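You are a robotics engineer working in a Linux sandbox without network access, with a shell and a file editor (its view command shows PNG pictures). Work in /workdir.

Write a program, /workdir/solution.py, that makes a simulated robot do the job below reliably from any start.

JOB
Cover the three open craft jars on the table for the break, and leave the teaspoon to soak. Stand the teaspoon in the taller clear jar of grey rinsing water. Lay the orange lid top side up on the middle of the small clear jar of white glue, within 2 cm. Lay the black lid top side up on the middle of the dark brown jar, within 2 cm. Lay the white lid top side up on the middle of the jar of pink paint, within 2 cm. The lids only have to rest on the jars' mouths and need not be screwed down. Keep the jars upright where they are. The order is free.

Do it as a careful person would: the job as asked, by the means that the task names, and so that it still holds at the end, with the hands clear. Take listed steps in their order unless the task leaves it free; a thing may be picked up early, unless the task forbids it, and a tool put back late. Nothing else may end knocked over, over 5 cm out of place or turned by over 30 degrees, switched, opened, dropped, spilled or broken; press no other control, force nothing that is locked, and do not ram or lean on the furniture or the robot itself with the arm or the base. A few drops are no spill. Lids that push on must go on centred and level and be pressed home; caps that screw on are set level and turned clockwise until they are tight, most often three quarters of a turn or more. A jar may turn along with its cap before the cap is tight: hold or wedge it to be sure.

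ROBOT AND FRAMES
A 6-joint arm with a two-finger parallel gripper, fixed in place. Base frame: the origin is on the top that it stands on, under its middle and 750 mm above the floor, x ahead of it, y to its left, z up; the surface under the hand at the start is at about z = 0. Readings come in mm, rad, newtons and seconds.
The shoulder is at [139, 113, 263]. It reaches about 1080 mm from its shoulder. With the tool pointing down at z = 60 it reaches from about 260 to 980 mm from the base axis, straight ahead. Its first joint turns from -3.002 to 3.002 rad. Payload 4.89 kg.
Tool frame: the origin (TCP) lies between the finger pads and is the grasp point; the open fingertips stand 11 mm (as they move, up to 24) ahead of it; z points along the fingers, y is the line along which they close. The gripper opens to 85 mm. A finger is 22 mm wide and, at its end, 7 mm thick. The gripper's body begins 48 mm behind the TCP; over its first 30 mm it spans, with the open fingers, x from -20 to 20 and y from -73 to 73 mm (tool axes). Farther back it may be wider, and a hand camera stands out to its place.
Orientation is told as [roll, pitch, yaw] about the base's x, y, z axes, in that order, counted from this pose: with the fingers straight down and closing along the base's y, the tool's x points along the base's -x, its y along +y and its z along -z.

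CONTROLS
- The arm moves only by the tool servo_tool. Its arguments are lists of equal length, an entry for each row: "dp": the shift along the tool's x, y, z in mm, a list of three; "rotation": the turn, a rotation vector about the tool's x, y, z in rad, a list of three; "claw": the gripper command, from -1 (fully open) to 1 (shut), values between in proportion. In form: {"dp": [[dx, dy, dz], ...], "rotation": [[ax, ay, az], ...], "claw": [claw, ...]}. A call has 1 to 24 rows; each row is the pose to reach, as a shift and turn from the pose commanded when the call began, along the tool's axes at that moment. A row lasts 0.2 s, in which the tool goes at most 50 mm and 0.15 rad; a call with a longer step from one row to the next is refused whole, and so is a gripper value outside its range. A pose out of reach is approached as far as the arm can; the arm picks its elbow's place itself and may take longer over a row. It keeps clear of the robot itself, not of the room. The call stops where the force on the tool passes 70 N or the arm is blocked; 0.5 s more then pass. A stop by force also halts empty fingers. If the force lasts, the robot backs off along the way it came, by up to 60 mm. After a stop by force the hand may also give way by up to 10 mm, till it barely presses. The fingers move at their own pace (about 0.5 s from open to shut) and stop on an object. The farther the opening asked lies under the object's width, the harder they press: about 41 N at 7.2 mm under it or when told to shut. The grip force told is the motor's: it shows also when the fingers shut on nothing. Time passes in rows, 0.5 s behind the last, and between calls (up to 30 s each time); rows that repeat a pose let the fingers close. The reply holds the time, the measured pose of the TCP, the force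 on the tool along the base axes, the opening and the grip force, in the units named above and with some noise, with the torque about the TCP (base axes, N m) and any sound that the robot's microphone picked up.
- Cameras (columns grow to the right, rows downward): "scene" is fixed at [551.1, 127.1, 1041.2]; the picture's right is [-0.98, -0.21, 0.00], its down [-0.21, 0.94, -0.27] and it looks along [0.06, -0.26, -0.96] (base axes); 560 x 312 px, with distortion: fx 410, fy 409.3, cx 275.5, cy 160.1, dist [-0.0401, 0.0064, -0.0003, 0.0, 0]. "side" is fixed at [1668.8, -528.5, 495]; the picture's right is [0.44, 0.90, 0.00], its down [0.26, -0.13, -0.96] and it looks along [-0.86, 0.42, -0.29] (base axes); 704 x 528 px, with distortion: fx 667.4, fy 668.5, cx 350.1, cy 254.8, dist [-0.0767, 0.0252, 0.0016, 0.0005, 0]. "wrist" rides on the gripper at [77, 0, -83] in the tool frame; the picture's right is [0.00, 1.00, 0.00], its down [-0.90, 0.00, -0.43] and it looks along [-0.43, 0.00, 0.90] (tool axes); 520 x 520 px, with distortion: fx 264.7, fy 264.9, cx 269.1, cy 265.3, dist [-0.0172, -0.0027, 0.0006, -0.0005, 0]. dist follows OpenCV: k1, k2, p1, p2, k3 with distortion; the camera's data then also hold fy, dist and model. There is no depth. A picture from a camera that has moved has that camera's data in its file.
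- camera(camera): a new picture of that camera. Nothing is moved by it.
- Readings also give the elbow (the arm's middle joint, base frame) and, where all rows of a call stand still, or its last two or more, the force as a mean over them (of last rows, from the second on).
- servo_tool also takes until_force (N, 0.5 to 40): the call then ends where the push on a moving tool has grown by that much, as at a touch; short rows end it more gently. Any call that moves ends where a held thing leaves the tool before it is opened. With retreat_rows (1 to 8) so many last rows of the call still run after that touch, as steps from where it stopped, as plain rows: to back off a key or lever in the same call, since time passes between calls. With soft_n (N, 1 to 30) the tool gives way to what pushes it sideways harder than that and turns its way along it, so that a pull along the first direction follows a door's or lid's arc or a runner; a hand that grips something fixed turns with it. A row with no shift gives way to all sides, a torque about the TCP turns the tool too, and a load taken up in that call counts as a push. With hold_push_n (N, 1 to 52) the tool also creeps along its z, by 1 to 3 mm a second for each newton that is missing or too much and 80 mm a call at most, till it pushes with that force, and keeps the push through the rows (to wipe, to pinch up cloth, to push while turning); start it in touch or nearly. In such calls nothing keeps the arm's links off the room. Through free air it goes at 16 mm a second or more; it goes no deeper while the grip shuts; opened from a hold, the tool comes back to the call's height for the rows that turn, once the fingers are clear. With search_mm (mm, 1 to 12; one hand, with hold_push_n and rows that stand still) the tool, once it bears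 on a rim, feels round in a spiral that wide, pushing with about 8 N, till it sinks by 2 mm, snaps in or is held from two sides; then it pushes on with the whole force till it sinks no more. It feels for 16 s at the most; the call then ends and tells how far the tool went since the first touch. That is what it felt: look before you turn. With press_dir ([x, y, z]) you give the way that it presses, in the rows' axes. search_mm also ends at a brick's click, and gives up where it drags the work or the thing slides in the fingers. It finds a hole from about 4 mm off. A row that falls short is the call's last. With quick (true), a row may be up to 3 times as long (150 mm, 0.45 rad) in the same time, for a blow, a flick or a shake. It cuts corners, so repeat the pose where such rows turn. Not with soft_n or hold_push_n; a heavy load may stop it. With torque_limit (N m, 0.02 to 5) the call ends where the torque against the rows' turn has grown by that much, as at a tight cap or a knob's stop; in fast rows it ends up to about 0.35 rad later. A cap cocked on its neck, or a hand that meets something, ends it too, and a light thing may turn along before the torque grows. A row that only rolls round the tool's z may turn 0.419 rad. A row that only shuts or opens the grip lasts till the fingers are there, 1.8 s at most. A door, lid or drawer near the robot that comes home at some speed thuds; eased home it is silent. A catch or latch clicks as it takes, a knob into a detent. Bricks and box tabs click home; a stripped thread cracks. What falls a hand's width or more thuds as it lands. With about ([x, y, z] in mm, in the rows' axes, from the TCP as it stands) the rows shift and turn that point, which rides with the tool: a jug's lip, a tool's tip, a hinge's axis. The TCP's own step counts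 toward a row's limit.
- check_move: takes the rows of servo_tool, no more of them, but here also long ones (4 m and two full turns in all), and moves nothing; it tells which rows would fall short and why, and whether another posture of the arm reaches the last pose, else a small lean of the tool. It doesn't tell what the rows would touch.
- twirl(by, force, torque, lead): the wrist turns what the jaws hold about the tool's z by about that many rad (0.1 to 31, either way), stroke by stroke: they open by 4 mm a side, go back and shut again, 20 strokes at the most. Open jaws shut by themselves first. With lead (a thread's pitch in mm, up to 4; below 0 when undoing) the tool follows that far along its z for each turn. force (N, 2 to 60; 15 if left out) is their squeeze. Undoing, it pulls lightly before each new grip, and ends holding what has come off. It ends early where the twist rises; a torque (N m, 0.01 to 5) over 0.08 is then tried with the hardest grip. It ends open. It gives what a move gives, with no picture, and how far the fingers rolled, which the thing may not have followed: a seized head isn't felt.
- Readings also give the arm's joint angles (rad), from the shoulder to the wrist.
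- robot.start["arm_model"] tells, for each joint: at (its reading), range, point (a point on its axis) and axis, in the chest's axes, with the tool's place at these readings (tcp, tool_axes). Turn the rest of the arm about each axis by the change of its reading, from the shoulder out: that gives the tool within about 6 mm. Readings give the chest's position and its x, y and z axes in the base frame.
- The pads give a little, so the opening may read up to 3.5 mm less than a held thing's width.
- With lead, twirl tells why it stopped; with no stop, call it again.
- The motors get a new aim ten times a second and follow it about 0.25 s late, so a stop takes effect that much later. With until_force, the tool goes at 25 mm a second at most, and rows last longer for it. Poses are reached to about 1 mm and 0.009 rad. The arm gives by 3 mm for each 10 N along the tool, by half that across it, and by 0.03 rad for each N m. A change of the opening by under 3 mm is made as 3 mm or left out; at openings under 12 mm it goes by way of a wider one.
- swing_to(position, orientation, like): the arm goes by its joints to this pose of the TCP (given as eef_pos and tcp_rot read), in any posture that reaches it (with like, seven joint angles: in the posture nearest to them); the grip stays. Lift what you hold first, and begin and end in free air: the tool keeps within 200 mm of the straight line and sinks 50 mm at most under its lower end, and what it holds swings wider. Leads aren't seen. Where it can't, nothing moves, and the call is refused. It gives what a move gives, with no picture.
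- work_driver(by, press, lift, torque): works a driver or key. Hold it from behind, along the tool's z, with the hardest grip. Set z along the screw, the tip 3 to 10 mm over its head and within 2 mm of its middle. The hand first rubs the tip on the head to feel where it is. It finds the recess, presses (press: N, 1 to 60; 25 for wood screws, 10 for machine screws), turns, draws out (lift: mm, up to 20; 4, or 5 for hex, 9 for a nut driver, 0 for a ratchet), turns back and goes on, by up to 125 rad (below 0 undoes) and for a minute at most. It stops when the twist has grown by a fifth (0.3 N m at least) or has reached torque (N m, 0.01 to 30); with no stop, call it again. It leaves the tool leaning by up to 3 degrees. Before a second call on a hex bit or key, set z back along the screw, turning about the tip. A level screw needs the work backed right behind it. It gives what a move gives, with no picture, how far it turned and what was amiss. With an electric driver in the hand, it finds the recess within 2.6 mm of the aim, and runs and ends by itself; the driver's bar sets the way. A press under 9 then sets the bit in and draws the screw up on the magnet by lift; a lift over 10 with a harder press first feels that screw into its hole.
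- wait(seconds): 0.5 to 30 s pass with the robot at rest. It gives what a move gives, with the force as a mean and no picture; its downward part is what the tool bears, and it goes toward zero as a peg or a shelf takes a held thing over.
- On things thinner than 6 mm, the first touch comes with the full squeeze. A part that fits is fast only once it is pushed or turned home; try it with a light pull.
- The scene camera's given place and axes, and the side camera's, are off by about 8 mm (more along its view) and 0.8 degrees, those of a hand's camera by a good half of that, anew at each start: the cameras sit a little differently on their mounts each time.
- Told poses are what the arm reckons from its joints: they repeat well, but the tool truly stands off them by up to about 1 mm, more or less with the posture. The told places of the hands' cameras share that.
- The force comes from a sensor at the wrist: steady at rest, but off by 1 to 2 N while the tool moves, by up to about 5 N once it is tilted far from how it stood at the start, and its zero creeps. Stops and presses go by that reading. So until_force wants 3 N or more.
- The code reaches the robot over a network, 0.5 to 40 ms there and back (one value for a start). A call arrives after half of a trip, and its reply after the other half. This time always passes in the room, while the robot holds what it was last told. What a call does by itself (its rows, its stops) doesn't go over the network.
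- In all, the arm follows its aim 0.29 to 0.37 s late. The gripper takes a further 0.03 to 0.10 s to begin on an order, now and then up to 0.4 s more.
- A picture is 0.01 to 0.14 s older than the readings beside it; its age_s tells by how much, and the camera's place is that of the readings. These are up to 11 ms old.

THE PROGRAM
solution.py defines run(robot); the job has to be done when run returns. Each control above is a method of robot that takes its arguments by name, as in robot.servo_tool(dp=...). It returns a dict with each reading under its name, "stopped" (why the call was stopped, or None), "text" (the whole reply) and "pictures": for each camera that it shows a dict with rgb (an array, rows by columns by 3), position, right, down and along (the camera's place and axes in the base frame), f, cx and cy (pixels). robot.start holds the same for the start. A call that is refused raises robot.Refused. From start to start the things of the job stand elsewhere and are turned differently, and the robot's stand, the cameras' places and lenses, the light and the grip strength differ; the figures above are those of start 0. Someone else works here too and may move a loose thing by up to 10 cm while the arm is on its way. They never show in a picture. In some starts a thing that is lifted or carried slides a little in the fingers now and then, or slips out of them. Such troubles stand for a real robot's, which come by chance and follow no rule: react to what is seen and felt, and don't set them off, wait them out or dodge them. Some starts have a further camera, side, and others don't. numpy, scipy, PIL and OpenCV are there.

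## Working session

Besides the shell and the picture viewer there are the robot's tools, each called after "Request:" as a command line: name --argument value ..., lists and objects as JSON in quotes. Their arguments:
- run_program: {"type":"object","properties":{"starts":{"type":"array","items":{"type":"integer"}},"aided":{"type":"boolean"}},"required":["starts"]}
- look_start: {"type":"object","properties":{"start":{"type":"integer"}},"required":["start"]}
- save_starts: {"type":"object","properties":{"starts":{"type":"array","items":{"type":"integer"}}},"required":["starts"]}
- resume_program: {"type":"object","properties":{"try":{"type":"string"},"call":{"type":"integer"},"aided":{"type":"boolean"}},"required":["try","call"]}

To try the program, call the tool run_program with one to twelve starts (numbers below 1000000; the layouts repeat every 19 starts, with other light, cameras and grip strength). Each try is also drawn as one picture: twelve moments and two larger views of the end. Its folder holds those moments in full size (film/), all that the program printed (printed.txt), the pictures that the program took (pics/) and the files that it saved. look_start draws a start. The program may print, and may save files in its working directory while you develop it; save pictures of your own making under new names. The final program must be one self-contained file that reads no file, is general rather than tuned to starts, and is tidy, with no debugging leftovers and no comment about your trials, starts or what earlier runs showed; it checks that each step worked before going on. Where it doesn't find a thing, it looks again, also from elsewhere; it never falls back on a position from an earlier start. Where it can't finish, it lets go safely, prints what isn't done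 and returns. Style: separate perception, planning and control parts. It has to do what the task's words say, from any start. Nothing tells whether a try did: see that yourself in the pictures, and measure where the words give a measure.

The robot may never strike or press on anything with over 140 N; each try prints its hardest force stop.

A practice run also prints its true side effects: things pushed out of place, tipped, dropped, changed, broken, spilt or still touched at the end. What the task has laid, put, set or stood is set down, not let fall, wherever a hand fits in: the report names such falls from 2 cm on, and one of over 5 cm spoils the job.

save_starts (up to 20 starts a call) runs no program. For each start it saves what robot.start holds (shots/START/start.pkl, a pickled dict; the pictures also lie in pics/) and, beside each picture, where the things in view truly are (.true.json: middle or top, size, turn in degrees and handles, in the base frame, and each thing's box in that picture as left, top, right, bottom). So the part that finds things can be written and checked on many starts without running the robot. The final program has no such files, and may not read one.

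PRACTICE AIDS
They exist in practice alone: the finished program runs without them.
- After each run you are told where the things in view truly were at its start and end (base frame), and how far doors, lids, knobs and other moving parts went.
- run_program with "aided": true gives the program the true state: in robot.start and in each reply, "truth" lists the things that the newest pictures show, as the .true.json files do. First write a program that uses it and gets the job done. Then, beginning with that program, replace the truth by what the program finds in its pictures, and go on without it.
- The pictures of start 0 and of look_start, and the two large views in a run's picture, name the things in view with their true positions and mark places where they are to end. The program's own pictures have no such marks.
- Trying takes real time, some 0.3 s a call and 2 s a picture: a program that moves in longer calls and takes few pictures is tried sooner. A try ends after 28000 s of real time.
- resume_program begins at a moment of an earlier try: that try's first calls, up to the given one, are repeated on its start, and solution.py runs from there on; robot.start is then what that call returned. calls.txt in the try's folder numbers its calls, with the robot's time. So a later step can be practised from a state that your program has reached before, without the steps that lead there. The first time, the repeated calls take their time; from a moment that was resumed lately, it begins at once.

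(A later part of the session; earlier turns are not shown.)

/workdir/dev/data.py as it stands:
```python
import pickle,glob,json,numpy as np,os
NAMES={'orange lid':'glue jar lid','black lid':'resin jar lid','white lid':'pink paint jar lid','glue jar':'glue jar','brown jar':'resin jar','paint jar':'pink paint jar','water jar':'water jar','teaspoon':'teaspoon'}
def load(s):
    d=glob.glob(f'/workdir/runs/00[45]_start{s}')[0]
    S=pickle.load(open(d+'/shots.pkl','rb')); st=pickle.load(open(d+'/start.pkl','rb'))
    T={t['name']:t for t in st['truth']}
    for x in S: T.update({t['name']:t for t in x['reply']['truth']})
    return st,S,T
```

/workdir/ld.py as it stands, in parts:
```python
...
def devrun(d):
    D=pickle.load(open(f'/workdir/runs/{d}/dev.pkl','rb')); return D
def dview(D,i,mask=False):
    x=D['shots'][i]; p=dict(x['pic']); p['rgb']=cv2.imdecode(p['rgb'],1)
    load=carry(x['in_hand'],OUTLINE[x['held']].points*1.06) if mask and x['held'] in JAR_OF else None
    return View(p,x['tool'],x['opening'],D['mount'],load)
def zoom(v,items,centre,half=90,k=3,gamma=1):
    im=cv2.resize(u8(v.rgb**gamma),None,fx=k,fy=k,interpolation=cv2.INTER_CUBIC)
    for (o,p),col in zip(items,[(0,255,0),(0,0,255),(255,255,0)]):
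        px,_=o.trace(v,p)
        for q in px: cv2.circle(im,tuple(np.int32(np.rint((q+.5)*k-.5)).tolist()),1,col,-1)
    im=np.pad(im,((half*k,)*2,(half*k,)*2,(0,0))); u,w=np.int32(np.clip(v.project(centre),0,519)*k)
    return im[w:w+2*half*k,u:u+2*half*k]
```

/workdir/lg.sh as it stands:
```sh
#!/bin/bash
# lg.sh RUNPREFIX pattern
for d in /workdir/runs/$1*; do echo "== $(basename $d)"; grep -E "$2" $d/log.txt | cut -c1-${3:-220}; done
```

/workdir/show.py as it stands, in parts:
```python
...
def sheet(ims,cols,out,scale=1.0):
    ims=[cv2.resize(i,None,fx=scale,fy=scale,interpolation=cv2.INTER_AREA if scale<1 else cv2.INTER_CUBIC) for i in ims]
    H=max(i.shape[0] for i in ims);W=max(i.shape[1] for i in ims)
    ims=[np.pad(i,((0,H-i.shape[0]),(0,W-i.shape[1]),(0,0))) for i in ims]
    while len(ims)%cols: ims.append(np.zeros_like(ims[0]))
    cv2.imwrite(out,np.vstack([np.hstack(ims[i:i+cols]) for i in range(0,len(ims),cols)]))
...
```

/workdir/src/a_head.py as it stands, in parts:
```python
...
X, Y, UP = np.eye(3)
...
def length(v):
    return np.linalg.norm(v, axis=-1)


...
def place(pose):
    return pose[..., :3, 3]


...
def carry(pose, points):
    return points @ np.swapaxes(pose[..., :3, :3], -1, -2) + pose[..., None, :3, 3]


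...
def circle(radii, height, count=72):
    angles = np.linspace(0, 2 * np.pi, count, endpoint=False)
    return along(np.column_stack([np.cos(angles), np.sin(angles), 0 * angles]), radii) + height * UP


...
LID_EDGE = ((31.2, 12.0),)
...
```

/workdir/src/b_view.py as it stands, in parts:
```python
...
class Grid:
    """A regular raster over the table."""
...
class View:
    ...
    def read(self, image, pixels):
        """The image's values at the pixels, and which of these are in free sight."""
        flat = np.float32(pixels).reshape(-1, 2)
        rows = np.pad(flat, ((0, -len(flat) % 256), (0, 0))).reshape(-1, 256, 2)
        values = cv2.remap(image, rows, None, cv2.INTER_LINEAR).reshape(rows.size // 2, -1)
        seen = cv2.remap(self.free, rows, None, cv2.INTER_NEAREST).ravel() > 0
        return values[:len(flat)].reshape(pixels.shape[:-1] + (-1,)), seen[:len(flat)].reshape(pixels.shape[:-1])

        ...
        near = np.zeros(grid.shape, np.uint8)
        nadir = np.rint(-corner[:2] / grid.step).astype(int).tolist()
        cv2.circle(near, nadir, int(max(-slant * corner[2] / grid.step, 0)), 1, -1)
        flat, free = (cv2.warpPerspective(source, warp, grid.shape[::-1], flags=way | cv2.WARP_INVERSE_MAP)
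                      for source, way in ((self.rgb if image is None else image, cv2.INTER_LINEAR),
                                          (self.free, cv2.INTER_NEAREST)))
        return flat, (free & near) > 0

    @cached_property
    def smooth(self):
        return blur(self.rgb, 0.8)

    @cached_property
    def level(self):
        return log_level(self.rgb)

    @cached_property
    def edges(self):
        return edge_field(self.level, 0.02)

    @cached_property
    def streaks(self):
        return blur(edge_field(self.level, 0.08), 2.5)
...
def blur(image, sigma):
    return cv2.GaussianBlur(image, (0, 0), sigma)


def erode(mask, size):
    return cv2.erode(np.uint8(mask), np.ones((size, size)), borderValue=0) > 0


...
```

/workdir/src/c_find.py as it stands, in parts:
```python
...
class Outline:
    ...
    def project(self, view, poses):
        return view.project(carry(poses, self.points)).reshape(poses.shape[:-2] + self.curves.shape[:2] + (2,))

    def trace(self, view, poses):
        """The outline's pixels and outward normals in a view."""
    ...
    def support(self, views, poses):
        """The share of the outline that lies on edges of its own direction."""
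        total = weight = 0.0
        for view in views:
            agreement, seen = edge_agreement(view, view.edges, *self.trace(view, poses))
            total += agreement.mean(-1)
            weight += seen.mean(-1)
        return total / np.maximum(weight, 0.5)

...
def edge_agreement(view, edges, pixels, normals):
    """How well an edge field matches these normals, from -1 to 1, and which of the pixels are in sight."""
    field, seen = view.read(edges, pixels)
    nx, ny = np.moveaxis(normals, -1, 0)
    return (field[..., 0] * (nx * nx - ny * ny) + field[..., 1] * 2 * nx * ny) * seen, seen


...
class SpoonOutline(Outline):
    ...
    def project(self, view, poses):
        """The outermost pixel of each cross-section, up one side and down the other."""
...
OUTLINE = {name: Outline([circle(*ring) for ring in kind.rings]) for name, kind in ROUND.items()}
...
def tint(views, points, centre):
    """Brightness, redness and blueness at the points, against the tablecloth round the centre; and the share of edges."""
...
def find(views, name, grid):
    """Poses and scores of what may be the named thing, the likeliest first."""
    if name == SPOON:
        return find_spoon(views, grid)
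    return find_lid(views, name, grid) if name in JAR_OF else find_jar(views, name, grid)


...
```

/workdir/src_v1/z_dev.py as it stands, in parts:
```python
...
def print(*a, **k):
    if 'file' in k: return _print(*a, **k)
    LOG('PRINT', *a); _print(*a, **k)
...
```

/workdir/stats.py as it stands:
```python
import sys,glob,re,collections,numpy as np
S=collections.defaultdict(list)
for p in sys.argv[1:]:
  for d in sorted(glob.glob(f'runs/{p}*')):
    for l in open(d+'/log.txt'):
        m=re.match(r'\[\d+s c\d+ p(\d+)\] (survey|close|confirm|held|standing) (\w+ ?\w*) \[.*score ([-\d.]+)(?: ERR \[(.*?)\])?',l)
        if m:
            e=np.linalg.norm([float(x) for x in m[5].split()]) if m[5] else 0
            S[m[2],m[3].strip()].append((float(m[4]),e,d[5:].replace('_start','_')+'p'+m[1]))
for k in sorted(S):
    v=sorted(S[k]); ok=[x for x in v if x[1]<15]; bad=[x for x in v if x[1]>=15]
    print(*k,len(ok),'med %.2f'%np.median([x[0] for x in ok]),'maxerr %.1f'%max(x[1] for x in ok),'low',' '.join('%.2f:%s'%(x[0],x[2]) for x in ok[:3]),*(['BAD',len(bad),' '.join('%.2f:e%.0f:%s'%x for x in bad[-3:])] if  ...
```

Request:
run_program --starts '[50,51,52,53,54,55,56,57,58,59,60,61]' --aided true

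```text
start 50: the program ran to its end; ended at 250 s after 210 calls; force stops 0; side effects: none; picture: runs/015_start50/film.png
truly, at the start (base frame, mm): teaspoon middle [677.0, -599.0, 7.0], turned -84.0 degrees; water jar middle [254.0, -516.0, 40.0], turned -17.0 degrees; glue jar lid middle [488.0, -389.0, 7.0], turned 45.0 degrees; glue jar middle [265.0, -204.0, 25.0], turned -36.0 degrees; resin jar lid middle [375.0, -276.0, 7.0], turned 45.0 degrees; resin jar middle [467.0, -588.0, 25.0], turned 111.0 degrees; pink paint jar lid middle [587.0, -474.0, 7.0], turned 45.0 degrees; pink paint jar middle [354.0, -462.0, 25.0], turned 83.0 degrees; sponge middle [117.0, -364.0, 16.0]
truly, at the end (base frame, mm): teaspoon middle [265.0, -497.0, 64.0], turned -120.0 degrees; water jar middle [254.0, -516.0, 40.0], turned -17.0 degrees; glue jar lid middle [266.0, -204.0, 50.0], turned -75.0 degrees; glue jar middle [266.0, -204.0, 25.0], turned -36.0 degrees; resin jar lid middle [467.0, -588.0, 50.0], turned 46.0 degrees; resin jar middle [467.0, -588.0, 25.0], turned 111.0 degrees; pink paint jar lid middle [354.0, -462.0, 50.0], turned 34.0 degrees; pink paint jar middle [354.0, -462.0, 25.0], turned 84.0 degrees; sponge middle [117.0, -364.0, 16.0]
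truly, parts that move: glue trigger slides from 0 (shut) to 10 (open) mm: -0 at the start, -0 to -0 on the way, -0 at the end; glue gun power key slides from 0 (shut) to 3 (open) mm: -0 at the start, -0 to -0 on the way, -0 at the end; wheel plate turns from 0 (shut) to 360 (open) degrees: -0 at the start, -0 to -0 on the way, -0 at the end
the teaspoon slipped out of the fingers

start 51: the program ran to its end; ended at 235 s after 189 calls; force stops 0; side effects: none; picture: runs/015_start51/film.png
truly, at the start (base frame, mm): teaspoon middle [826.0, -134.0, 7.0], turned 84.0 degrees; water jar middle [523.0, -165.0, 40.0], turned -72.0 degrees; glue jar lid middle [620.0, 70.0, 7.0], turned 90.0 degrees; glue jar middle [379.0, 78.0, 25.0], turned 107.0 degrees; resin jar lid middle [460.0, 70.0, 7.0], turned 90.0 degrees; resin jar middle [925.0, -84.0, 25.0], turned -110.0 degrees; pink paint jar lid middle [750.0, 80.0, 7.0], turned 90.0 degrees; pink paint jar middle [551.0, -27.0, 25.0], turned 124.0 degrees
truly, at the end (base frame, mm): teaspoon middle [520.0, -179.0, 59.0], turned 87.0 degrees; water jar middle [523.0, -166.0, 40.0], turned -75.0 degrees; glue jar lid middle [379.0, 78.0, 50.0], turned -154.0 degrees; glue jar middle [379.0, 78.0, 25.0], turned 108.0 degrees; resin jar lid middle [926.0, -84.0, 50.0], turned -19.0 degrees; resin jar middle [926.0, -83.0, 25.0], turned -110.0 degrees; pink paint jar lid middle [550.0, -26.0, 50.0], turned 82.0 degrees; pink paint jar middle [550.0, -26.0, 25.0], turned 124.0 degrees
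truly, parts that move: wheel plate turns from 0 (shut) to 360 (open) degrees: -0 at the start, -0 to -0 on the way, -0 at the end; glue trigger slides from 0 (shut) to 10 (open) mm: -0 at the start, -0 to -0 on the way, -0 at the end; glue gun power key slides from 0 (shut) to 3 (open) mm: -0 at the start, -0 to -0 on the way, -0 at the end

start 52: the program ran to its end; ended at 226 s after 184 calls; force stops 0; side effects: none; picture: runs/015_start52/film.png
truly, at the start (base frame, mm): teaspoon middle [720.0, -29.0, 7.0], turned -38.0 degrees; water jar middle [751.0, -249.0, 40.0], turned -178.0 degrees; glue jar lid middle [670.0, 70.0, 7.0], turned 90.0 degrees; glue jar middle [326.0, -85.0, 25.0], turned -9.0 degrees; resin jar lid middle [510.0, 70.0, 7.0], turned 90.0 degrees; resin jar middle [915.0, -87.0, 25.0], turned 96.0 degrees; pink paint jar lid middle [800.0, 80.0, 7.0], turned 90.0 degrees; pink paint jar middle [400.0, 85.0, 25.0], turned -174.0 degrees
truly, at the end (base frame, mm): teaspoon middle [764.0, -227.0, 66.0], turned -123.0 degrees; water jar middle [751.0, -249.0, 40.0], turned -178.0 degrees; glue jar lid middle [326.0, -84.0, 50.0], turned -154.0 degrees; glue jar middle [326.0, -84.0, 25.0], turned -9.0 degrees; resin jar lid middle [915.0, -86.0, 50.0], turned -24.0 degrees; resin jar middle [915.0, -86.0, 25.0], turned 96.0 degrees; pink paint jar lid middle [399.0, 85.0, 50.0], turned 175.0 degrees; pink paint jar middle [399.0, 85.0, 25.0], turned -174.0 degrees
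truly, parts that move: punch lever turns from 0 (shut) to 18 (open) degrees: -0 at the start, -0 to -0 on the way, -0 at the end; glue gun power key slides from 0 (shut) to 3 (open) mm: -0 at the start, -0 to -0 on the way, -0 at the end; wheel plate turns from 0 (shut) to 360 (open) degrees: -0 at the start, -0 to -0 on the way, -0 at the end

start 53: the program ran to its end; ended at 254 s after 204 calls; force stops 0; side effects: none; picture: runs/015_start53/film.png
truly, at the start (base frame, mm): teaspoon middle [922.0, 68.0, 7.0], turned 133.0 degrees; water jar middle [549.0, -242.0, 40.0], turned -167.0 degrees; glue jar lid middle [670.0, 70.0, 7.0], turned 90.0 degrees; glue jar middle [221.0, -102.0, 25.0], turned -20.0 degrees; resin jar lid middle [510.0, 70.0, 7.0], turned 90.0 degrees; resin jar middle [674.0, -23.0, 25.0], turned -72.0 degrees; pink paint jar lid middle [800.0, 80.0, 7.0], turned 90.0 degrees; pink paint jar middle [542.0, -105.0, 25.0], turned 123.0 degrees; sponge middle [390.0, -175.0, 16.0]
truly, at the end (base frame, mm): teaspoon middle [560.0, -259.0, 63.0], turned 120.0 degrees; water jar middle [549.0, -242.0, 40.0], turned -167.0 degrees; glue jar lid middle [221.0, -102.0, 50.0], turned -5.0 degrees; glue jar middle [221.0, -102.0, 25.0], turned -19.0 degrees; resin jar lid middle [674.0, -23.0, 50.0], turned 90.0 degrees; resin jar middle [674.0, -23.0, 25.0], turned -72.0 degrees; pink paint jar lid middle [542.0, -105.0, 50.0], turned 80.0 degrees; pink paint jar middle [542.0, -105.0, 25.0], turned 123.0 degrees; sponge middle [390.0, -175.0, 16.0]
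truly, parts that move: wheel plate turns from 0 (shut) to 360 (open) degrees: -0 at the start, -0 to -0 on the way, -0 at the end; glue trigger slides from 0 (shut) to 10 (open) mm: -0 at the start, -0 to -0 on the way, -0 at the end; punch lever turns from 0 (shut) to 18 (open) degrees: -0 at the start, -0 to -0 on the way, -0 at the end

start 54: the program ran to its end; ended at 247 s after 188 calls; force stops 0; side effects: none; picture: runs/015_start54/film.png
truly, at the start (base frame, mm): teaspoon middle [742.0, -639.0, 7.0], turned -103.0 degrees; water jar middle [172.0, -549.0, 40.0], turned 143.0 degrees; glue jar lid middle [523.0, -424.0, 7.0], turned 45.0 degrees; glue jar middle [226.0, -227.0, 25.0], turned 97.0 degrees; resin jar lid middle [410.0, -311.0, 7.0], turned 45.0 degrees; resin jar middle [509.0, -546.0, 25.0], turned -85.0 degrees; pink paint jar lid middle [622.0, -509.0, 7.0], turned 45.0 degrees; pink paint jar middle [407.0, -455.0, 25.0], turned -56.0 degrees
truly, at the end (base frame, mm): teaspoon middle [184.0, -545.0, 59.0], turned -164.0 degrees; water jar middle [172.0, -549.0, 40.0], turned 143.0 degrees; glue jar lid middle [226.0, -227.0, 50.0], turned 25.0 degrees; glue jar middle [226.0, -227.0, 25.0], turned 98.0 degrees; resin jar lid middle [508.0, -546.0, 50.0], turned 45.0 degrees; resin jar middle [508.0, -546.0, 25.0], turned -85.0 degrees; pink paint jar lid middle [406.0, -455.0, 50.0], turned 35.0 degrees; pink paint jar middle [406.0, -455.0, 25.0], turned -56.0 degrees
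truly, parts that move: wheel plate turns from 0 (shut) to 360 (open) degrees: -0 at the start, -0 to -0 on the way, -0 at the end; punch lever turns from 0 (shut) to 18 (open) degrees: -0 at the start, -0 to -0 on the way, -0 at the end; glue trigger slides from 0 (shut) to 10 (open) mm: -0 at the start, -0 to -0 on the way, -0 at the end

start 55: the program ran to its end; ended at 230 s after 192 calls; force stops 0; side effects: none; picture: runs/015_start55/film.png
truly, at the start (base frame, mm): teaspoon middle [547.0, -639.0, 7.0], turned 56.0 degrees; water jar middle [399.0, -676.0, 40.0], turned 60.0 degrees; glue jar lid middle [523.0, -424.0, 7.0], turned 45.0 degrees; glue jar middle [181.0, -250.0, 25.0], turned -73.0 degrees; resin jar lid middle [410.0, -311.0, 7.0], turned 45.0 degrees; resin jar middle [465.0, -576.0, 25.0], turned -47.0 degrees; pink paint jar lid middle [622.0, -509.0, 7.0], turned 45.0 degrees; pink paint jar middle [373.0, -429.0, 25.0], turned -76.0 degrees
truly, at the end (base frame, mm): teaspoon middle [402.0, -688.0, 59.0], turned 107.0 degrees; water jar middle [399.0, -676.0, 40.0], turned 60.0 degrees; glue jar lid middle [181.0, -250.0, 50.0], turned 180.0 degrees; glue jar middle [181.0, -250.0, 25.0], turned -72.0 degrees; resin jar lid middle [465.0, -576.0, 50.0], turned 35.0 degrees; resin jar middle [465.0, -576.0, 25.0], turned -47.0 degrees; pink paint jar lid middle [373.0, -429.0, 50.0], turned 35.0 degrees; pink paint jar middle [373.0, -429.0, 25.0], turned -75.0 degrees
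truly, parts that move: punch lever turns from 0 (shut) to 18 (open) degrees: -0 at the start, -0 to -0 on the way, -0 at the end; glue trigger slides from 0 (shut) to 10 (open) mm: -0 at the start, -0 to -0 on the way, -0 at the end; glue gun power key slides from 0 (shut) to 3 (open) mm: -0 at the start, -0 to -0 on the way, -0 at the end

start 56: the program ran to its end; ended at 240 s after 200 calls; force stops 0; side effects: none; picture: runs/015_start56/film.png
truly, at the start (base frame, mm): teaspoon middle [781.0, -86.0, 7.0], turned 135.0 degrees; water jar middle [530.0, -237.0, 40.0], turned 142.0 degrees; glue jar lid middle [670.0, 70.0, 7.0], turned 90.0 degrees; glue jar middle [332.0, 67.0, 25.0], turned -104.0 degrees; resin jar lid middle [510.0, 70.0, 7.0], turned 90.0 degrees; resin jar middle [937.0, 73.0, 25.0], turned 73.0 degrees; pink paint jar lid middle [800.0, 80.0, 7.0], turned 90.0 degrees; pink paint jar middle [557.0, -22.0, 25.0], turned 105.0 degrees; sponge middle [390.0, -175.0, 16.0]; sequin sachet middle [337.0, -328.0, 10.0], turned 87.0 degrees; stopper middle [305.0, -322.0, 10.0], turned -147.0 degrees; glitter tube middle [313.0, -343.0, 8.0], turned -147.0 degrees; steel dish middle [321.0, -342.0, 6.0], turned 90.0 degrees; foam brush middle [229.0, -307.0, 13.0], turned 106.0 degrees
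truly, at the end (base frame, mm): teaspoon middle [539.0, -246.0, 59.0], turned 136.0 degrees; water jar middle [530.0, -237.0, 40.0], turned 142.0 degrees; glue jar lid middle [333.0, 67.0, 50.0], turned -144.0 degrees; glue jar middle [333.0, 67.0, 25.0], turned -104.0 degrees; resin jar lid middle [937.0, 74.0, 50.0], turned -19.0 degrees; resin jar middle [937.0, 74.0, 25.0], turned 73.0 degrees; pink paint jar lid middle [559.0, -22.0, 50.0], turned 81.0 degrees; pink paint jar middle [559.0, -22.0, 25.0], turned 106.0 degrees; sponge middle [390.0, -175.0, 16.0]; sequin sachet middle [337.0, -328.0, 10.0], turned 87.0 degrees; stopper middle [305.0, -322.0, 10.0], turned -147.0 degrees; glitter tube middle [313.0, -343.0, 8.0], turned -147.0 degrees; steel dish middle [321.0, -342.0, 6.0], turned 90.0 degrees; foam brush middle [229.0, -307.0, 13.0], turned 106.0 degrees
truly, parts that move: glue trigger slides from 0 (shut) to 10 (open) mm: -0 at the start, -0 to -0 on the way, -0 at the end; glue gun power key slides from 0 (shut) to 3 (open) mm: -0 at the start, -0 to -0 on the way, -0 at the end; punch lever turns from 0 (shut) to 18 (open) degrees: -0 at the start, -0 to -0 on the way, -0 at the end; wheel plate turns from 0 (shut) to 360 (open) degrees: -0 at the start, -0 to -0 on the way, -0 at the end
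the teaspoon is no longer where it was

start 57: the program ran to its end; ended at 252 s after 206 calls; force stops 0; side effects: none; picture: runs/015_start57/film.png
truly, at the start (base frame, mm): teaspoon middle [921.0, 55.0, 7.0], turned -77.0 degrees; water jar middle [638.0, -237.0, 40.0], turned -170.0 degrees; glue jar lid middle [670.0, 70.0, 7.0], turned 90.0 degrees; glue jar middle [471.0, -61.0, 25.0], turned 20.0 degrees; resin jar lid middle [510.0, 70.0, 7.0], turned 90.0 degrees; resin jar middle [710.0, -26.0, 25.0], turned -23.0 degrees; pink paint jar lid middle [800.0, 80.0, 7.0], turned 90.0 degrees; pink paint jar middle [650.0, -119.0, 25.0], turned 18.0 degrees; big clay pot middle [580.0, -535.0, 86.0], turned 90.0 degrees; sequin sachet middle [337.0, -328.0, 10.0], turned 87.0 degrees; glitter tube middle [313.0, -344.0, 8.0], turned -147.0 degrees; steel dish middle [321.0, -342.0, 6.0], turned 90.0 degrees; sponge middle [390.0, -175.0, 16.0]; stopper middle [305.0, -322.0, 10.0], turned -147.0 degrees; plywood plaque middle [610.0, -379.0, 3.0], turned 90.0 degrees; wheel plate middle [580.0, -535.0, 44.0], turned to -0.0 degrees (shut 0.0, open 360.0)
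truly, at the end (base frame, mm): teaspoon middle [655.0, -219.0, 66.0], turned -135.0 degrees; water jar middle [638.0, -237.0, 40.0], turned -170.0 degrees; glue jar lid middle [471.0, -61.0, 50.0], turned 64.0 degrees; glue jar middle [471.0, -61.0, 25.0], turned 19.0 degrees; resin jar lid middle [710.0, -26.0, 50.0], turned 91.0 degrees; resin jar middle [710.0, -26.0, 25.0], turned -23.0 degrees; pink paint jar lid middle [649.0, -119.0, 50.0], turned 79.0 degrees; pink paint jar middle [649.0, -119.0, 25.0], turned 18.0 degrees; big clay pot middle [580.0, -535.0, 86.0], turned 90.0 degrees; sequin sachet middle [337.0, -328.0, 10.0], turned 87.0 degrees; glitter tube middle [313.0, -344.0, 8.0], turned -147.0 degrees; steel dish middle [321.0, -342.0, 6.0], turned 90.0 degrees; sponge middle [390.0, -175.0, 16.0]; stopper middle [305.0, -322.0, 10.0], turned -147.0 degrees; plywood plaque middle [610.0, -379.0, 3.0], turned 90.0 degrees; wheel plate middle [580.0, -535.0, 44.0], turned to -0.0 degrees (shut 0.0, open 360.0)
truly, parts that move: wheel plate turns from 0 (shut) to 360 (open) degrees: -0 at the start, -0 to -0 on the way, -0 at the end; glue trigger slides from 0 (shut) to 10 (open) mm: -0 at the start, -0 to -0 on the way, -0 at the end; punch lever turns from 0 (shut) to 18 (open) degrees: -0 at the start, -0 to -0 on the way, -0 at the end; hot glue stick slides from 0 (shut) to 40 (open) mm: 0 at the start, 0 to 0 on the way, 0 at the end; glue gun power key slides from 0 (shut) to 3 (open) mm: -0 at the start, -0 to -0 on the way, -0 at the end
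the teaspoon is no longer where it was

start 58: the program ran to its end; ended at 267 s after 217 calls; force stops 0; side effects: none; picture: runs/015_start58/film.png
truly, at the start (base frame, mm): teaspoon middle [974.0, 33.0, 7.0], turned -13.0 degrees; water jar middle [531.0, -276.0, 40.0], turned -74.0 degrees; glue jar lid middle [670.0, 70.0, 7.0], turned 90.0 degrees; glue jar middle [415.0, 16.0, 25.0], turned -171.0 degrees; resin jar lid middle [510.0, 70.0, 7.0], turned 90.0 degrees; resin jar middle [823.0, -49.0, 25.0], turned 119.0 degrees; pink paint jar lid middle [800.0, 80.0, 7.0], turned 90.0 degrees; pink paint jar middle [524.0, -40.0, 25.0], turned -130.0 degrees
truly, at the end (base frame, mm): teaspoon middle [512.0, -287.0, 64.0], turned 29.0 degrees; water jar middle [531.0, -276.0, 40.0], turned -74.0 degrees; glue jar lid middle [415.0, 15.0, 50.0], turned 179.0 degrees; glue jar middle [415.0, 15.0, 25.0], turned -171.0 degrees; resin jar lid middle [823.0, -49.0, 50.0], turned 81.0 degrees; resin jar middle [823.0, -49.0, 25.0], turned 119.0 degrees; pink paint jar lid middle [523.0, -40.0, 50.0], turned 65.0 degrees; pink paint jar middle [523.0, -40.0, 25.0], turned -130.0 degrees
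truly, parts that move: wheel plate turns from 0 (shut) to 360 (open) degrees: -0 at the start, -0 to -0 on the way, -0 at the end; glue trigger slides from 0 (shut) to 10 (open) mm: -0 at the start, -0 to -0 on the way, -0 at the end; punch lever turns from 0 (shut) to 18 (open) degrees: -0 at the start, -0 to -0 on the way, -0 at the end; glue gun power key slides from 0 (shut) to 3 (open) mm: -0 at the start, -0 to -0 on the way, -0 at the end

start 59: the program ran to its end; ended at 222 s after 183 calls; force stops 0; side effects: none; picture: runs/015_start59/film.png
truly, at the start (base frame, mm): teaspoon middle [971.0, -15.0, 7.0], turned -59.0 degrees; water jar middle [505.0, -266.0, 40.0], turned 177.0 degrees; glue jar lid middle [670.0, 70.0, 7.0], turned 90.0 degrees; glue jar middle [507.0, -51.0, 25.0], turned 24.0 degrees; resin jar lid middle [510.0, 70.0, 7.0], turned 90.0 degrees; resin jar middle [611.0, -69.0, 25.0], turned -174.0 degrees; pink paint jar lid middle [800.0, 80.0, 7.0], turned 90.0 degrees; pink paint jar middle [394.0, 42.0, 25.0], turned -31.0 degrees
truly, at the end (base frame, mm): teaspoon middle [514.0, -257.0, 59.0], turned -134.0 degrees; water jar middle [505.0, -266.0, 40.0], turned 177.0 degrees; glue jar lid middle [507.0, -50.0, 50.0], turned 85.0 degrees; glue jar middle [507.0, -50.0, 25.0], turned 24.0 degrees; resin jar lid middle [612.0, -68.0, 50.0], turned 85.0 degrees; resin jar middle [612.0, -68.0, 25.0], turned -174.0 degrees; pink paint jar lid middle [394.0, 43.0, 50.0], turned -180.0 degrees; pink paint jar middle [394.0, 43.0, 25.0], turned -31.0 degrees
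truly, parts that move: wheel plate turns from 0 (shut) to 360 (open) degrees: -0 at the start, -0 to -0 on the way, -0 at the end; punch pin slides from 0 (shut) to 7 (open) mm: -0 at the start, -0 to -0 on the way, -0 at the end; punch lever turns from 0 (shut) to 18 (open) degrees: -0 at the start, -0 to -0 on the way, -0 at the end; glue trigger slides from 0 (shut) to 10 (open) mm: -0 at the start, -0 to -0 on the way, -0 at the end

start 60: the program ran to its end; ended at 221 s after 184 calls; force stops 0; side effects: none; picture: runs/015_start60/film.png
truly, at the start (base frame, mm): teaspoon middle [644.0, -622.0, 7.0], turned -155.0 degrees; water jar middle [351.0, -561.0, 40.0], turned -148.0 degrees; glue jar lid middle [523.0, -424.0, 7.0], turned 45.0 degrees; glue jar middle [287.0, -400.0, 25.0], turned 0.0 degrees; resin jar lid middle [410.0, -311.0, 7.0], turned 45.0 degrees; resin jar middle [469.0, -487.0, 25.0], turned -128.0 degrees; pink paint jar lid middle [622.0, -509.0, 7.0], turned 45.0 degrees; pink paint jar middle [220.0, -271.0, 25.0], turned -34.0 degrees; sponge middle [152.0, -400.0, 16.0]
truly, at the end (base frame, mm): teaspoon middle [364.0, -560.0, 59.0], turned -178.0 degrees; water jar middle [351.0, -561.0, 40.0], turned -148.0 degrees; glue jar lid middle [286.0, -400.0, 50.0], turned 19.0 degrees; glue jar middle [286.0, -400.0, 25.0], turned 0.0 degrees; resin jar lid middle [469.0, -487.0, 50.0], turned 55.0 degrees; resin jar middle [469.0, -487.0, 25.0], turned -128.0 degrees; pink paint jar lid middle [219.0, -270.0, 50.0], turned 101.0 degrees; pink paint jar middle [219.0, -270.0, 25.0], turned -33.0 degrees; sponge middle [152.0, -400.0, 16.0]
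truly, parts that move: glue trigger slides from 0 (shut) to 10 (open) mm: -0 at the start, -0 to -0 on the way, -0 at the end; punch lever turns from 0 (shut) to 18 (open) degrees: -0 at the start, -0 to -0 on the way, -0 at the end

start 61: the program ran to its end; ended at 238 s after 198 calls; force stops 0; side effects: none; picture: runs/015_start61/film.png
truly, at the start (base frame, mm): teaspoon middle [940.0, -47.0, 7.0], turned -84.0 degrees; water jar middle [694.0, -222.0, 40.0], turned 32.0 degrees; glue jar lid middle [670.0, 70.0, 7.0], turned 90.0 degrees; glue jar middle [372.0, 68.0, 25.0], turned -33.0 degrees; resin jar lid middle [510.0, 70.0, 7.0], turned 90.0 degrees; resin jar middle [853.0, -87.0, 25.0], turned 107.0 degrees; pink paint jar lid middle [800.0, 80.0, 7.0], turned 90.0 degrees; pink paint jar middle [624.0, -55.0, 25.0], turned 46.0 degrees
truly, at the end (base frame, mm): teaspoon middle [709.0, -207.0, 64.0], turned -135.0 degrees; water jar middle [694.0, -222.0, 40.0], turned 32.0 degrees; glue jar lid middle [372.0, 67.0, 50.0], turned -151.0 degrees; glue jar middle [372.0, 67.0, 25.0], turned -34.0 degrees; resin jar lid middle [852.0, -86.0, 50.0], turned 65.0 degrees; resin jar middle [852.0, -86.0, 25.0], turned 107.0 degrees; pink paint jar lid middle [625.0, -55.0, 50.0], turned 80.0 degrees; pink paint jar middle [625.0, -55.0, 25.0], turned 46.0 degrees
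truly, parts that move: punch pin slides from 0 (shut) to 7 (open) mm: -0 at the start, -0 to -0 on the way, -0 at the end
```

```bash
cd /workdir; cp -r src src_v2; python3 stats.py 015 | cut -c1-170; ./lg.sh 015 "wrench|cannot|SWING|AGAIN|CRASH|dip|follow|SOUND|STAND|ASIDE|TRUTH" 110 | grep -v "^==" | awk '{$1="";$2="";$3="";print}' | cut -c1-100 | sort | head -60
```

```text
close black lid 36 med 0.92 maxerr 2.7 low 0.88:015_52p28 0.89:015_50p21 0.90:015_57p56
close brown jar 12 med 0.98 maxerr 1.5 low 0.96:015_52p25 0.97:015_59p25 0.97:015_53p25
close glue jar 12 med 0.66 maxerr 2.6 low 0.57:015_53p16 0.59:015_55p15 0.60:015_61p16
close orange lid 36 med 0.92 maxerr 2.0 low 0.90:015_54p47 0.90:015_50p19 0.90:015_56p54
close paint jar 12 med 0.69 maxerr 1.4 low 0.64:015_53p34 0.65:015_58p34 0.67:015_60p34
close teaspoon 17 med 0.80 maxerr 2.4 low 0.71:015_58p47 0.74:015_57p45 0.75:015_56p45
close water jar 12 med 0.67 maxerr 1.4 low 0.58:015_51p43 0.60:015_60p43 0.62:015_55p42
close white lid 36 med 0.87 maxerr 1.7 low 0.65:015_58p41 0.70:015_61p58 0.72:015_61p43
confirm black lid 24 med 0.91 maxerr 1.7 low 0.70:015_51p23 0.83:015_53p23 0.86:015_56p23
confirm orange lid 24 med 0.95 maxerr 1.8 low 0.85:015_53p14 0.93:015_56p14 0.93:015_54p13
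confirm teaspoon 30 med 0.76 maxerr 2.7 low 0.55:015_57p46 0.56:015_59p41 0.66:015_61p47 BAD 2 0.04:e54:015_56p40 0.04:e65:015_57p40
confirm water jar 12 med 0.57 maxerr 2.1 low 0.40:015_61p50 0.50:015_59p44 0.52:015_54p43
confirm white lid 24 med 0.73 maxerr 2.0 low 0.61:015_52p32 0.61:015_61p32 0.65:015_59p32
held black lid 24 med 0.84 maxerr 2.0 low 0.68:015_61p26 0.76:015_53p26 0.79:015_55p25
held orange lid 24 med 0.90 maxerr 2.2 low 0.87:015_56p16 0.87:015_58p17 0.88:015_59p17
held teaspoon 24 med 0.82 maxerr 5.2 low 0.68:015_61p50 0.69:015_55p43 0.71:015_58p52
held white lid 24 med 0.74 maxerr 2.4 low 0.56:015_61p35 0.61:015_52p34 0.62:015_61p34
standing teaspoon 24 med 0.94 maxerr 10.3 low 0.56:015_58p62 0.78:015_57p52 0.82:015_53p58
survey black lid 12 med 0.94 maxerr 1.7 low 0.91:015_56p10 0.92:015_50p10 0.93:015_52p10
survey brown jar 12 med 0.90 maxerr 2.0 low 0.83:015_52p10 0.84:015_59p10 0.85:015_53p10
survey glue jar 12 med 0.64 maxerr 1.6 low 0.47:015_61p10 0.54:015_58p10 0.55:015_57p10
survey orange lid 12 med 0.92 maxerr 1.6 low 0.88:015_61p10 0.90:015_58p10 0.90:015_53p10
survey paint jar 12 med 0.59 maxerr 1.7 low 0.50:015_57p10 0.53:015_54p9 0.56:015_58p10
survey teaspoon 12 med 0.76 maxerr 3.7 low 0.70:015_54p9 0.71:015_59p10 0.72:015_50p10
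survey water jar 12 med 0.55 maxerr 2.1 low 0.50:015_55p9 0.50:015_57p10 0.52:015_53p10
survey white lid 12 med 0.86 maxerr 1.5 low 0.78:015_61p10 0.83:015_50p10 0.83:015_58p10
   ASIDE True [ 0.4 -0.2 0.8]
   ASIDE True [-0.2 -0.3 0.5]
   STAND True [ 0.1 -0.2 -13.6]
   STAND True [ 0.2 -0. -0.9]
   STAND True [ 0.2 -0.6 -1.7]
   STAND True [ 0.2 -0.7 -1.4]
   STAND True [ 0.4 -0.8 -1.7]
   STAND True [ 0.4 0. -2.1]
   STAND True [ 0.4 0.5 -1.5]
   STAND True [ 0.5 -0.1 -2.6]
   STAND True [ 0.6 -0.1 -1.7]
   STAND True [-0. 0. -3.1]
   STAND True [-0.2 0. -1.8]
   STAND True [-0.3 -0.1 -1.6]
   TRUTH moved teaspoon [188.0, -545.0, 68.0] {'name': 'teaspoon', 'centre': [184.0, -545.0, 59.0
   TRUTH moved teaspoon [262.0, -503.0, 69.0] {'name': 'teaspoon', 'centre': [265.0, -497.0, 64.0
   TRUTH moved teaspoon [361.0, -560.0, 71.0] {'name': 'teaspoon', 'centre': [364.0, -560.0, 59.0
   TRUTH moved teaspoon [403.0, -691.0, 69.0] {'name': 'teaspoon', 'centre': [402.0, -688.0, 59.0
   TRUTH moved teaspoon [516.0, -255.0, 69.0] {'name': 'teaspoon', 'centre': [514.0, -257.0, 59.0
   TRUTH moved teaspoon [517.0, -284.0, 69.0] {'name': 'teaspoon', 'centre': [512.0, -287.0, 64.0
   TRUTH moved teaspoon [522.0, -174.0, 61.0] {'name': 'teaspoon', 'centre': [520.0, -179.0, 59.0
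   TRUTH moved teaspoon [541.0, -249.0, 68.0] {'name': 'teaspoon', 'centre': [539.0, -246.0, 59.0
   TRUTH moved teaspoon [557.0, -254.0, 69.0] {'name': 'teaspoon', 'centre': [560.0, -259.0, 63.0
   TRUTH moved teaspoon [647.0, -227.0, 71.0] {'name': 'teaspoon', 'centre': [655.0, -219.0, 66.0
   TRUTH moved teaspoon [705.0, -211.0, 69.0] {'name': 'teaspoon', 'centre': [709.0, -207.0, 64.0
   TRUTH moved teaspoon [746.0, -138.0, 7.0] {'name': 'teaspoon', 'centre': [742.0, -144.0, 7.0],
   TRUTH moved teaspoon [752.0, -130.0, 7.0] {'name': 'teaspoon', 'centre': [746.0, -138.0, 7.0],
   TRUTH moved teaspoon [756.0, -124.0, 7.0] {'name': 'teaspoon', 'centre': [752.0, -130.0, 7.0],
   TRUTH moved teaspoon [757.0, -237.0, 71.0] {'name': 'teaspoon', 'centre': [764.0, -227.0, 66.0
   TRUTH moved teaspoon [781.0, -86.0, 7.0] {'name': 'teaspoon', 'centre': [756.0, -124.0, 7.0],
   TRUTH moved teaspoon [921.0, 55.0, 7.0] {'name': 'teaspoon', 'centre': [975.0, 16.0, 7.0], 'si
   cannot reach look
   cannot reach look
   dip 0.0 23.0
   follow stopped in row 5: the held thing left the tool; the commanded pose is now the measured
   wrench [ 0. -0.2 3.3] [ 90. 30. -30.] [-9.1 27.3 0. ]
   wrench [ 0. 0. -0.3] [-40. 30. 0.] [-300. -400. 0.]
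   wrench [ 0. 0.1 -0.3] [ 10. -10. 0.] [100. 100. -0.]
   wrench [ 0.3 -0.2 -0.3] [ 0. 20. -20.] [-200. 0. 0.]
   wrench [ 0.5 -0.8 -0.2] [100. 40. -10.] [-400. 1000. 0.]
   wrench [-0.1 0.2 1.6] [-90. 20. 10.] [-12.5 -56.2 0. ]
   wrench [-0.2 -0.2 0.2] [ 40. -20. 0.] [100. 200. -0.]
   wrench [-0.3 0.1 2. ] [ 40. -40. -10.] [20. 20. -0.]
   wrench [-0.3 0.2 1.4] [-10. -10. -10.] [ 7.1 -7.1 0. ]
   wrench [-0.8 -0.6 -0.5] [ 80. -110. -10.] [1100. 800. -0.]
   wrench [-0.8 0.3 3.8] [ 60. 20. -10.] [-5.3 15.8 0. ]
   wrench [0.1 0.2 0.3] [-30. 20. -20.] [ -66.7 -100. 0. ]
   wrench [0.1 0.5 2.8] [ 60. 20. -20.] [-7.1 21.4 0. ]
   wrench [0.2 0.5 3. ] [ 50. 0. -20.] [-0. 16.7 0. ]
   wrench [0.8 0.1 0.1] [-30. 70. 30.] [-700. -300. 0.]
```

```bash
cd /workdir && ./lg.sh 015 "SEAT|wrench" 110 | grep -B1 -A1 wrench | cut -d']' -f2- | head -50; cat > t24.py <<'E'
exec(open('ld.py').read())
ims=[]
for d,i in (('015_start58',41),('015_start61',58),('015_start61',43),('014_start43',54),('014_start48',16),('014_start43',64)):
    D=devrun(d); vs=[dview(D,i-1,True),dview(D,i,True)]; c=np.mean([place(v.camera) for v in vs],0)
    p,s=find(vs,'white lid',Grid(c,200,1.5))[0]; o=OUTLINE['white lid']
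    r,h=LID_EDGE[0]; mid=carry(p,circle(r*np.linspace(.35,.85,6),h,32).reshape(-1,3))
    alt=[np.mean([length(v.read(blur(v.edges,sg),v.project(mid))[0]).mean() for v in vs]) for sg in (1,2)]
    print(d,i,round(s,2),[round(o.support([v],p),2) for v in vs],tint(vs,mid,place(p)),np.round(alt,3))
    ims+=[zoom(v,[],place(p)+12*UP,70,2) for v in vs]
sheet(ims[:8],4,'view/s.png',1)
E
python3 t24.py;  ./lg.sh 015_start58 "white|PRINT" 110;
```

```text
 SEAT orange lid True [ 0.2 -0.1  8.1]
    wrench [ 0.   0.  -0.3] [-40.  30.   0.] [-300. -400.    0.]
 SEAT orange lid True [ 0.  -0.3  1.2]
--
 SEAT white lid True [ 0.1 -0.2  7.6]
    wrench [-0.1  0.2  1.6] [-90.  20.  10.] [-12.5 -56.2   0. ]
 SEAT white lid True [-0.3 -0.1  0.7]
--
 SEAT orange lid True [0.  0.  6.9]
    wrench [-0.3  0.1  2. ] [ 40. -40. -10.] [20. 20. -0.]
 SEAT orange lid True [ 0.4 -0.2  0.5]
--
 SEAT white lid True [ 0.4 -0.1  7.1]
    wrench [-0.2 -0.2  0.2] [ 40. -20.   0.] [100. 200.  -0.]
 SEAT white lid True [-0.4 -0.6  1. ]
--
 SEAT orange lid True [-0.1 -0.   7.9]
    wrench [0.8 0.1 0.1] [-30.  70.  30.] [-700. -300.    0.]
 SEAT orange lid True [ 0.3 -0.5  2. ]
--
 SEAT orange lid True [0.2 0.1 7.3]
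    wrench [ 0.  -0.2  3.3] [ 90.  30. -30.] [-9.1 27.3  0. ]
 SEAT orange lid True [-0.2 -0.2  7.1]
    wrench [ 0.   0.1 -0.3] [ 10. -10.   0.] [100. 100.  -0.]
 SEAT orange lid True [-0.3 -0.3  0.7]
--
 SEAT orange lid True [0.4 0.4 7.5]
    wrench [-0.3  0.2  1.4] [-10. -10. -10.] [ 7.1 -7.1  0. ]
 SEAT orange lid True [-0.3  0.2  7.3]
    wrench [0.2 0.5 3. ] [ 50.   0. -20.] [-0.  16.7  0. ]
 SEAT orange lid True [ 0.2 -0.1  6.8]
    wrench [0.1 0.5 2.8] [ 60.  20. -20.] [-7.1 21.4  0. ]
 SEAT orange lid True [-0.1 -0.3  1. ]
--
 SEAT orange lid True [-0.1 -0.   7.3]
    wrench [-0.8  0.3  3.8] [ 60.  20. -10.] [-5.3 15.8  0. ]
 SEAT orange lid True [-0.1 -0.1  7.1]
    wrench [0.1 0.2 0.3] [-30.  20. -20.] [ -66.7 -100.     0. ]
 SEAT orange lid True [ 0.1 -0.2  1.3]
--
 SEAT orange lid True [0.4 0.2 7. ]
    wrench [ 0.5 -0.8 -0.2] [100.  40. -10.] [-400. 1000.    0.]
 SEAT orange lid True [0.4 0.3 6.6]
    wrench [-0.8 -0.6 -0.5] [  80. -110.  -10.] [1100.  800.   -0.]
 SEAT orange lid True [-0.2  0.3  0.5]
--
 SEAT white lid True [ 0.4 -0.3  7.3]
    wrench [ 0.3 -0.2 -0.3] [  0.  20. -20.] [-200.    0.    0.]
 SEAT white lid True [-0.2  0.4  0.8]
015_start58 41 0.65 [np.float64(0.76), np.float64(0.54)] [ 1.   -0.    0.    0.02] [0.01 0.01]
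015_start61 58 0.7 [np.float64(0.55), np.float64(0.84)] [ 0.96  0.02 -0.06  0.03] [0.03 0.02]
015_start61 43 0.71 [np.float64(0.71), np.float64(0.72)] [ 1.   -0.    0.    0.01] [0.01 0.01]
014_start43 54 0.49 [np.float64(0.67), np.float64(0.67)] [ 0.73 -0.04  0.    0.21] [0.19 0.17]
014_start48 16 0.45 [np.float64(0.58), np.float64(0.56)] [ 1.11 -0.01  0.    0.18] [0.17 0.17]
014_start43 64 0.7 [np.float64(0.75), np.float64(0.65)] [ 0.87  0.04 -0.06  0.07] [0.06 0.05]
== 015_start58
[34s c34 p10] survey white lid [800.3  79.9   7. ] slope 0.0 score 0.83 ERR [ 0.3 -0.1  0. ] tilt 0
[129s c107 p30] found white lid [(array([800.5,  79.7,   0. ]), 0.82), (array([800.5,  79.7,   0. ]), 0.81)]
[129s c107 p30] close white lid [800.5  79.7   7. ] slope 0.0 score 0.82 ERR [ 0.5 -0.3  0. ] tilt 0
[134s c112 p31] confirm white lid [800.8  79.5   7. ] slope 0.0 score 0.80 ERR [ 0.8 -0.5  0. ] tilt 0
[137s c114 p32] confirm white lid [801.   79.2   7. ] slope 0.0 score 0.72 ERR [ 1.  -0.8  0. ] tilt 0
[138s c115 p32] grip white lid 63.2 35.0 [-0.5 -0.   0.3] [-0.9, 0.0, 1.9]
[145s c121 p34] held white lid [446.4 -59.1 119.9] slope 0.1 score 0.74 ERR [ 0.4 -1.1  0.9] tilt 0
[149s c125 p35] held white lid [525.2 -40.1  64.3] slope 0.4 score 0.70 ERR [ 1.2 -0.1  0.3] tilt 0
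[152s c127 p35] SEAT white lid True [-0.3 -0.4  0.9]
[158s c134 p37] found white lid []
[163s c139 p39] far white lid [(array([523.7, -41.1,  43.2]), 0.59), (array([523.7, -41. ,  43.3]), 0.59)]
[167s c144 p41] found white lid [(array([524. , -40.9,  43.2]), 0.65), (array([524. , -40.9,  43.2]), 0.65), (
[167s c144 p41] close white lid [524.  -40.8  50.2] slope 0.6 score 0.65 ERR [ 1.  -0.8  0.2] tilt 0
[167s c144 p41] RESULT white lid True
[258s c211 p60] found white lid [(array([524.1, -40.9,  43.3]), 0.77), (array([524.1, -40.9,  43.3]), 0.77), (
[258s c211 p60] close white lid [524.1 -40.7  50.3] slope 1.3 score 0.77 ERR [ 1.1 -0.7  0.3] tilt 0
[258s c211 p60] RESULT white lid True
```

View /workdir/view/s.png

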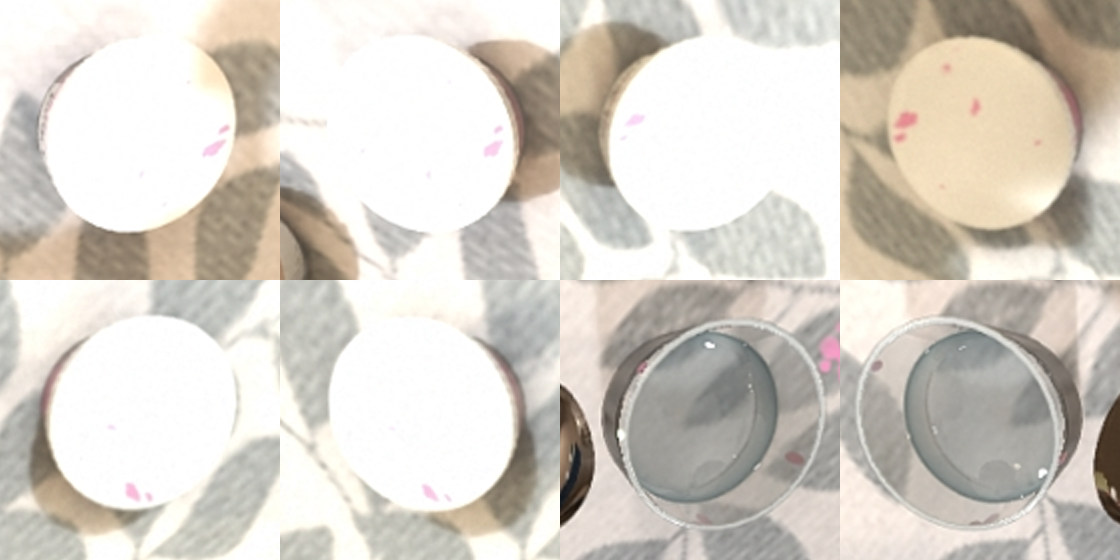

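```bash
cd /workdir && python3 - <<'E'
s=open('src/b_view.py').read()
s=s.replace('''    @cached_property
    def relative(self):''','''    @cached_property
    def glare(self):
        """One where the picture is so overexposed that no edge can show, else zero."""
        return np.clip((cv2.erode(self.smooth.mean(-1), np.ones((5, 5))) - 0.86) / 0.1, 0, 1)

    @cached_property
    def relative(self):''')
open('src/b_view.py','w').write(s)
s=open('src/c_find.py').read()
s=s.replace('''        """The share of the outline that lies on edges of its own direction."""
        total = weight = 0.0
        for view in views:
            agreement, seen = edge_agreement(view, view.edges, *self.trace(view, poses))
            total += agreement.mean(-1)
            weight += seen.mean(-1)
''','''        """The share of the outline that lies on edges of its own direction; what is lost in glare counts less."""
        total = weight = 0.0
        for view in views:
            pixels, normals = self.trace(view, poses)
            agreement, seen = edge_agreement(view, view.edges, pixels, normals)
            total += agreement.mean(-1)
            weight += np.mean(seen * (1 - 0.65 * view.read(view.glare, pixels)[0][..., 0]), -1)
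''')
open('src/c_find.py','w').write(s)
E
python3 t20.py "white lid" 013 014 015; python3 t20.py "glue jar" 013 015
```

```text
white lid T 0.69:15_61p37 0.69:15_61p41 0.72:15_58p39 0.72:15_61p39 0.75:15_58p37
white lid F 0.58:15_61p16:glue jar | 0.49:14_43p54:water jar | 0.44:15_50p50:resin jar lid | 0.36:15_61p45:teaspoon | 0.36:13_11p55:rubber stamp
glue jar T 0.58:15_53p16 0.59:15_55p15 0.60:15_61p16 0.60:13_11p16 0.63:13_4p16
glue jar F 0.52:15_57p56:pink paint jar lid | 0.47:15_58p51:water jar | 0.39:15_56p58:teaspoon | 0.38:15_50p12:pink paint jar | 0.38:15_56p28:resin jar lid
```

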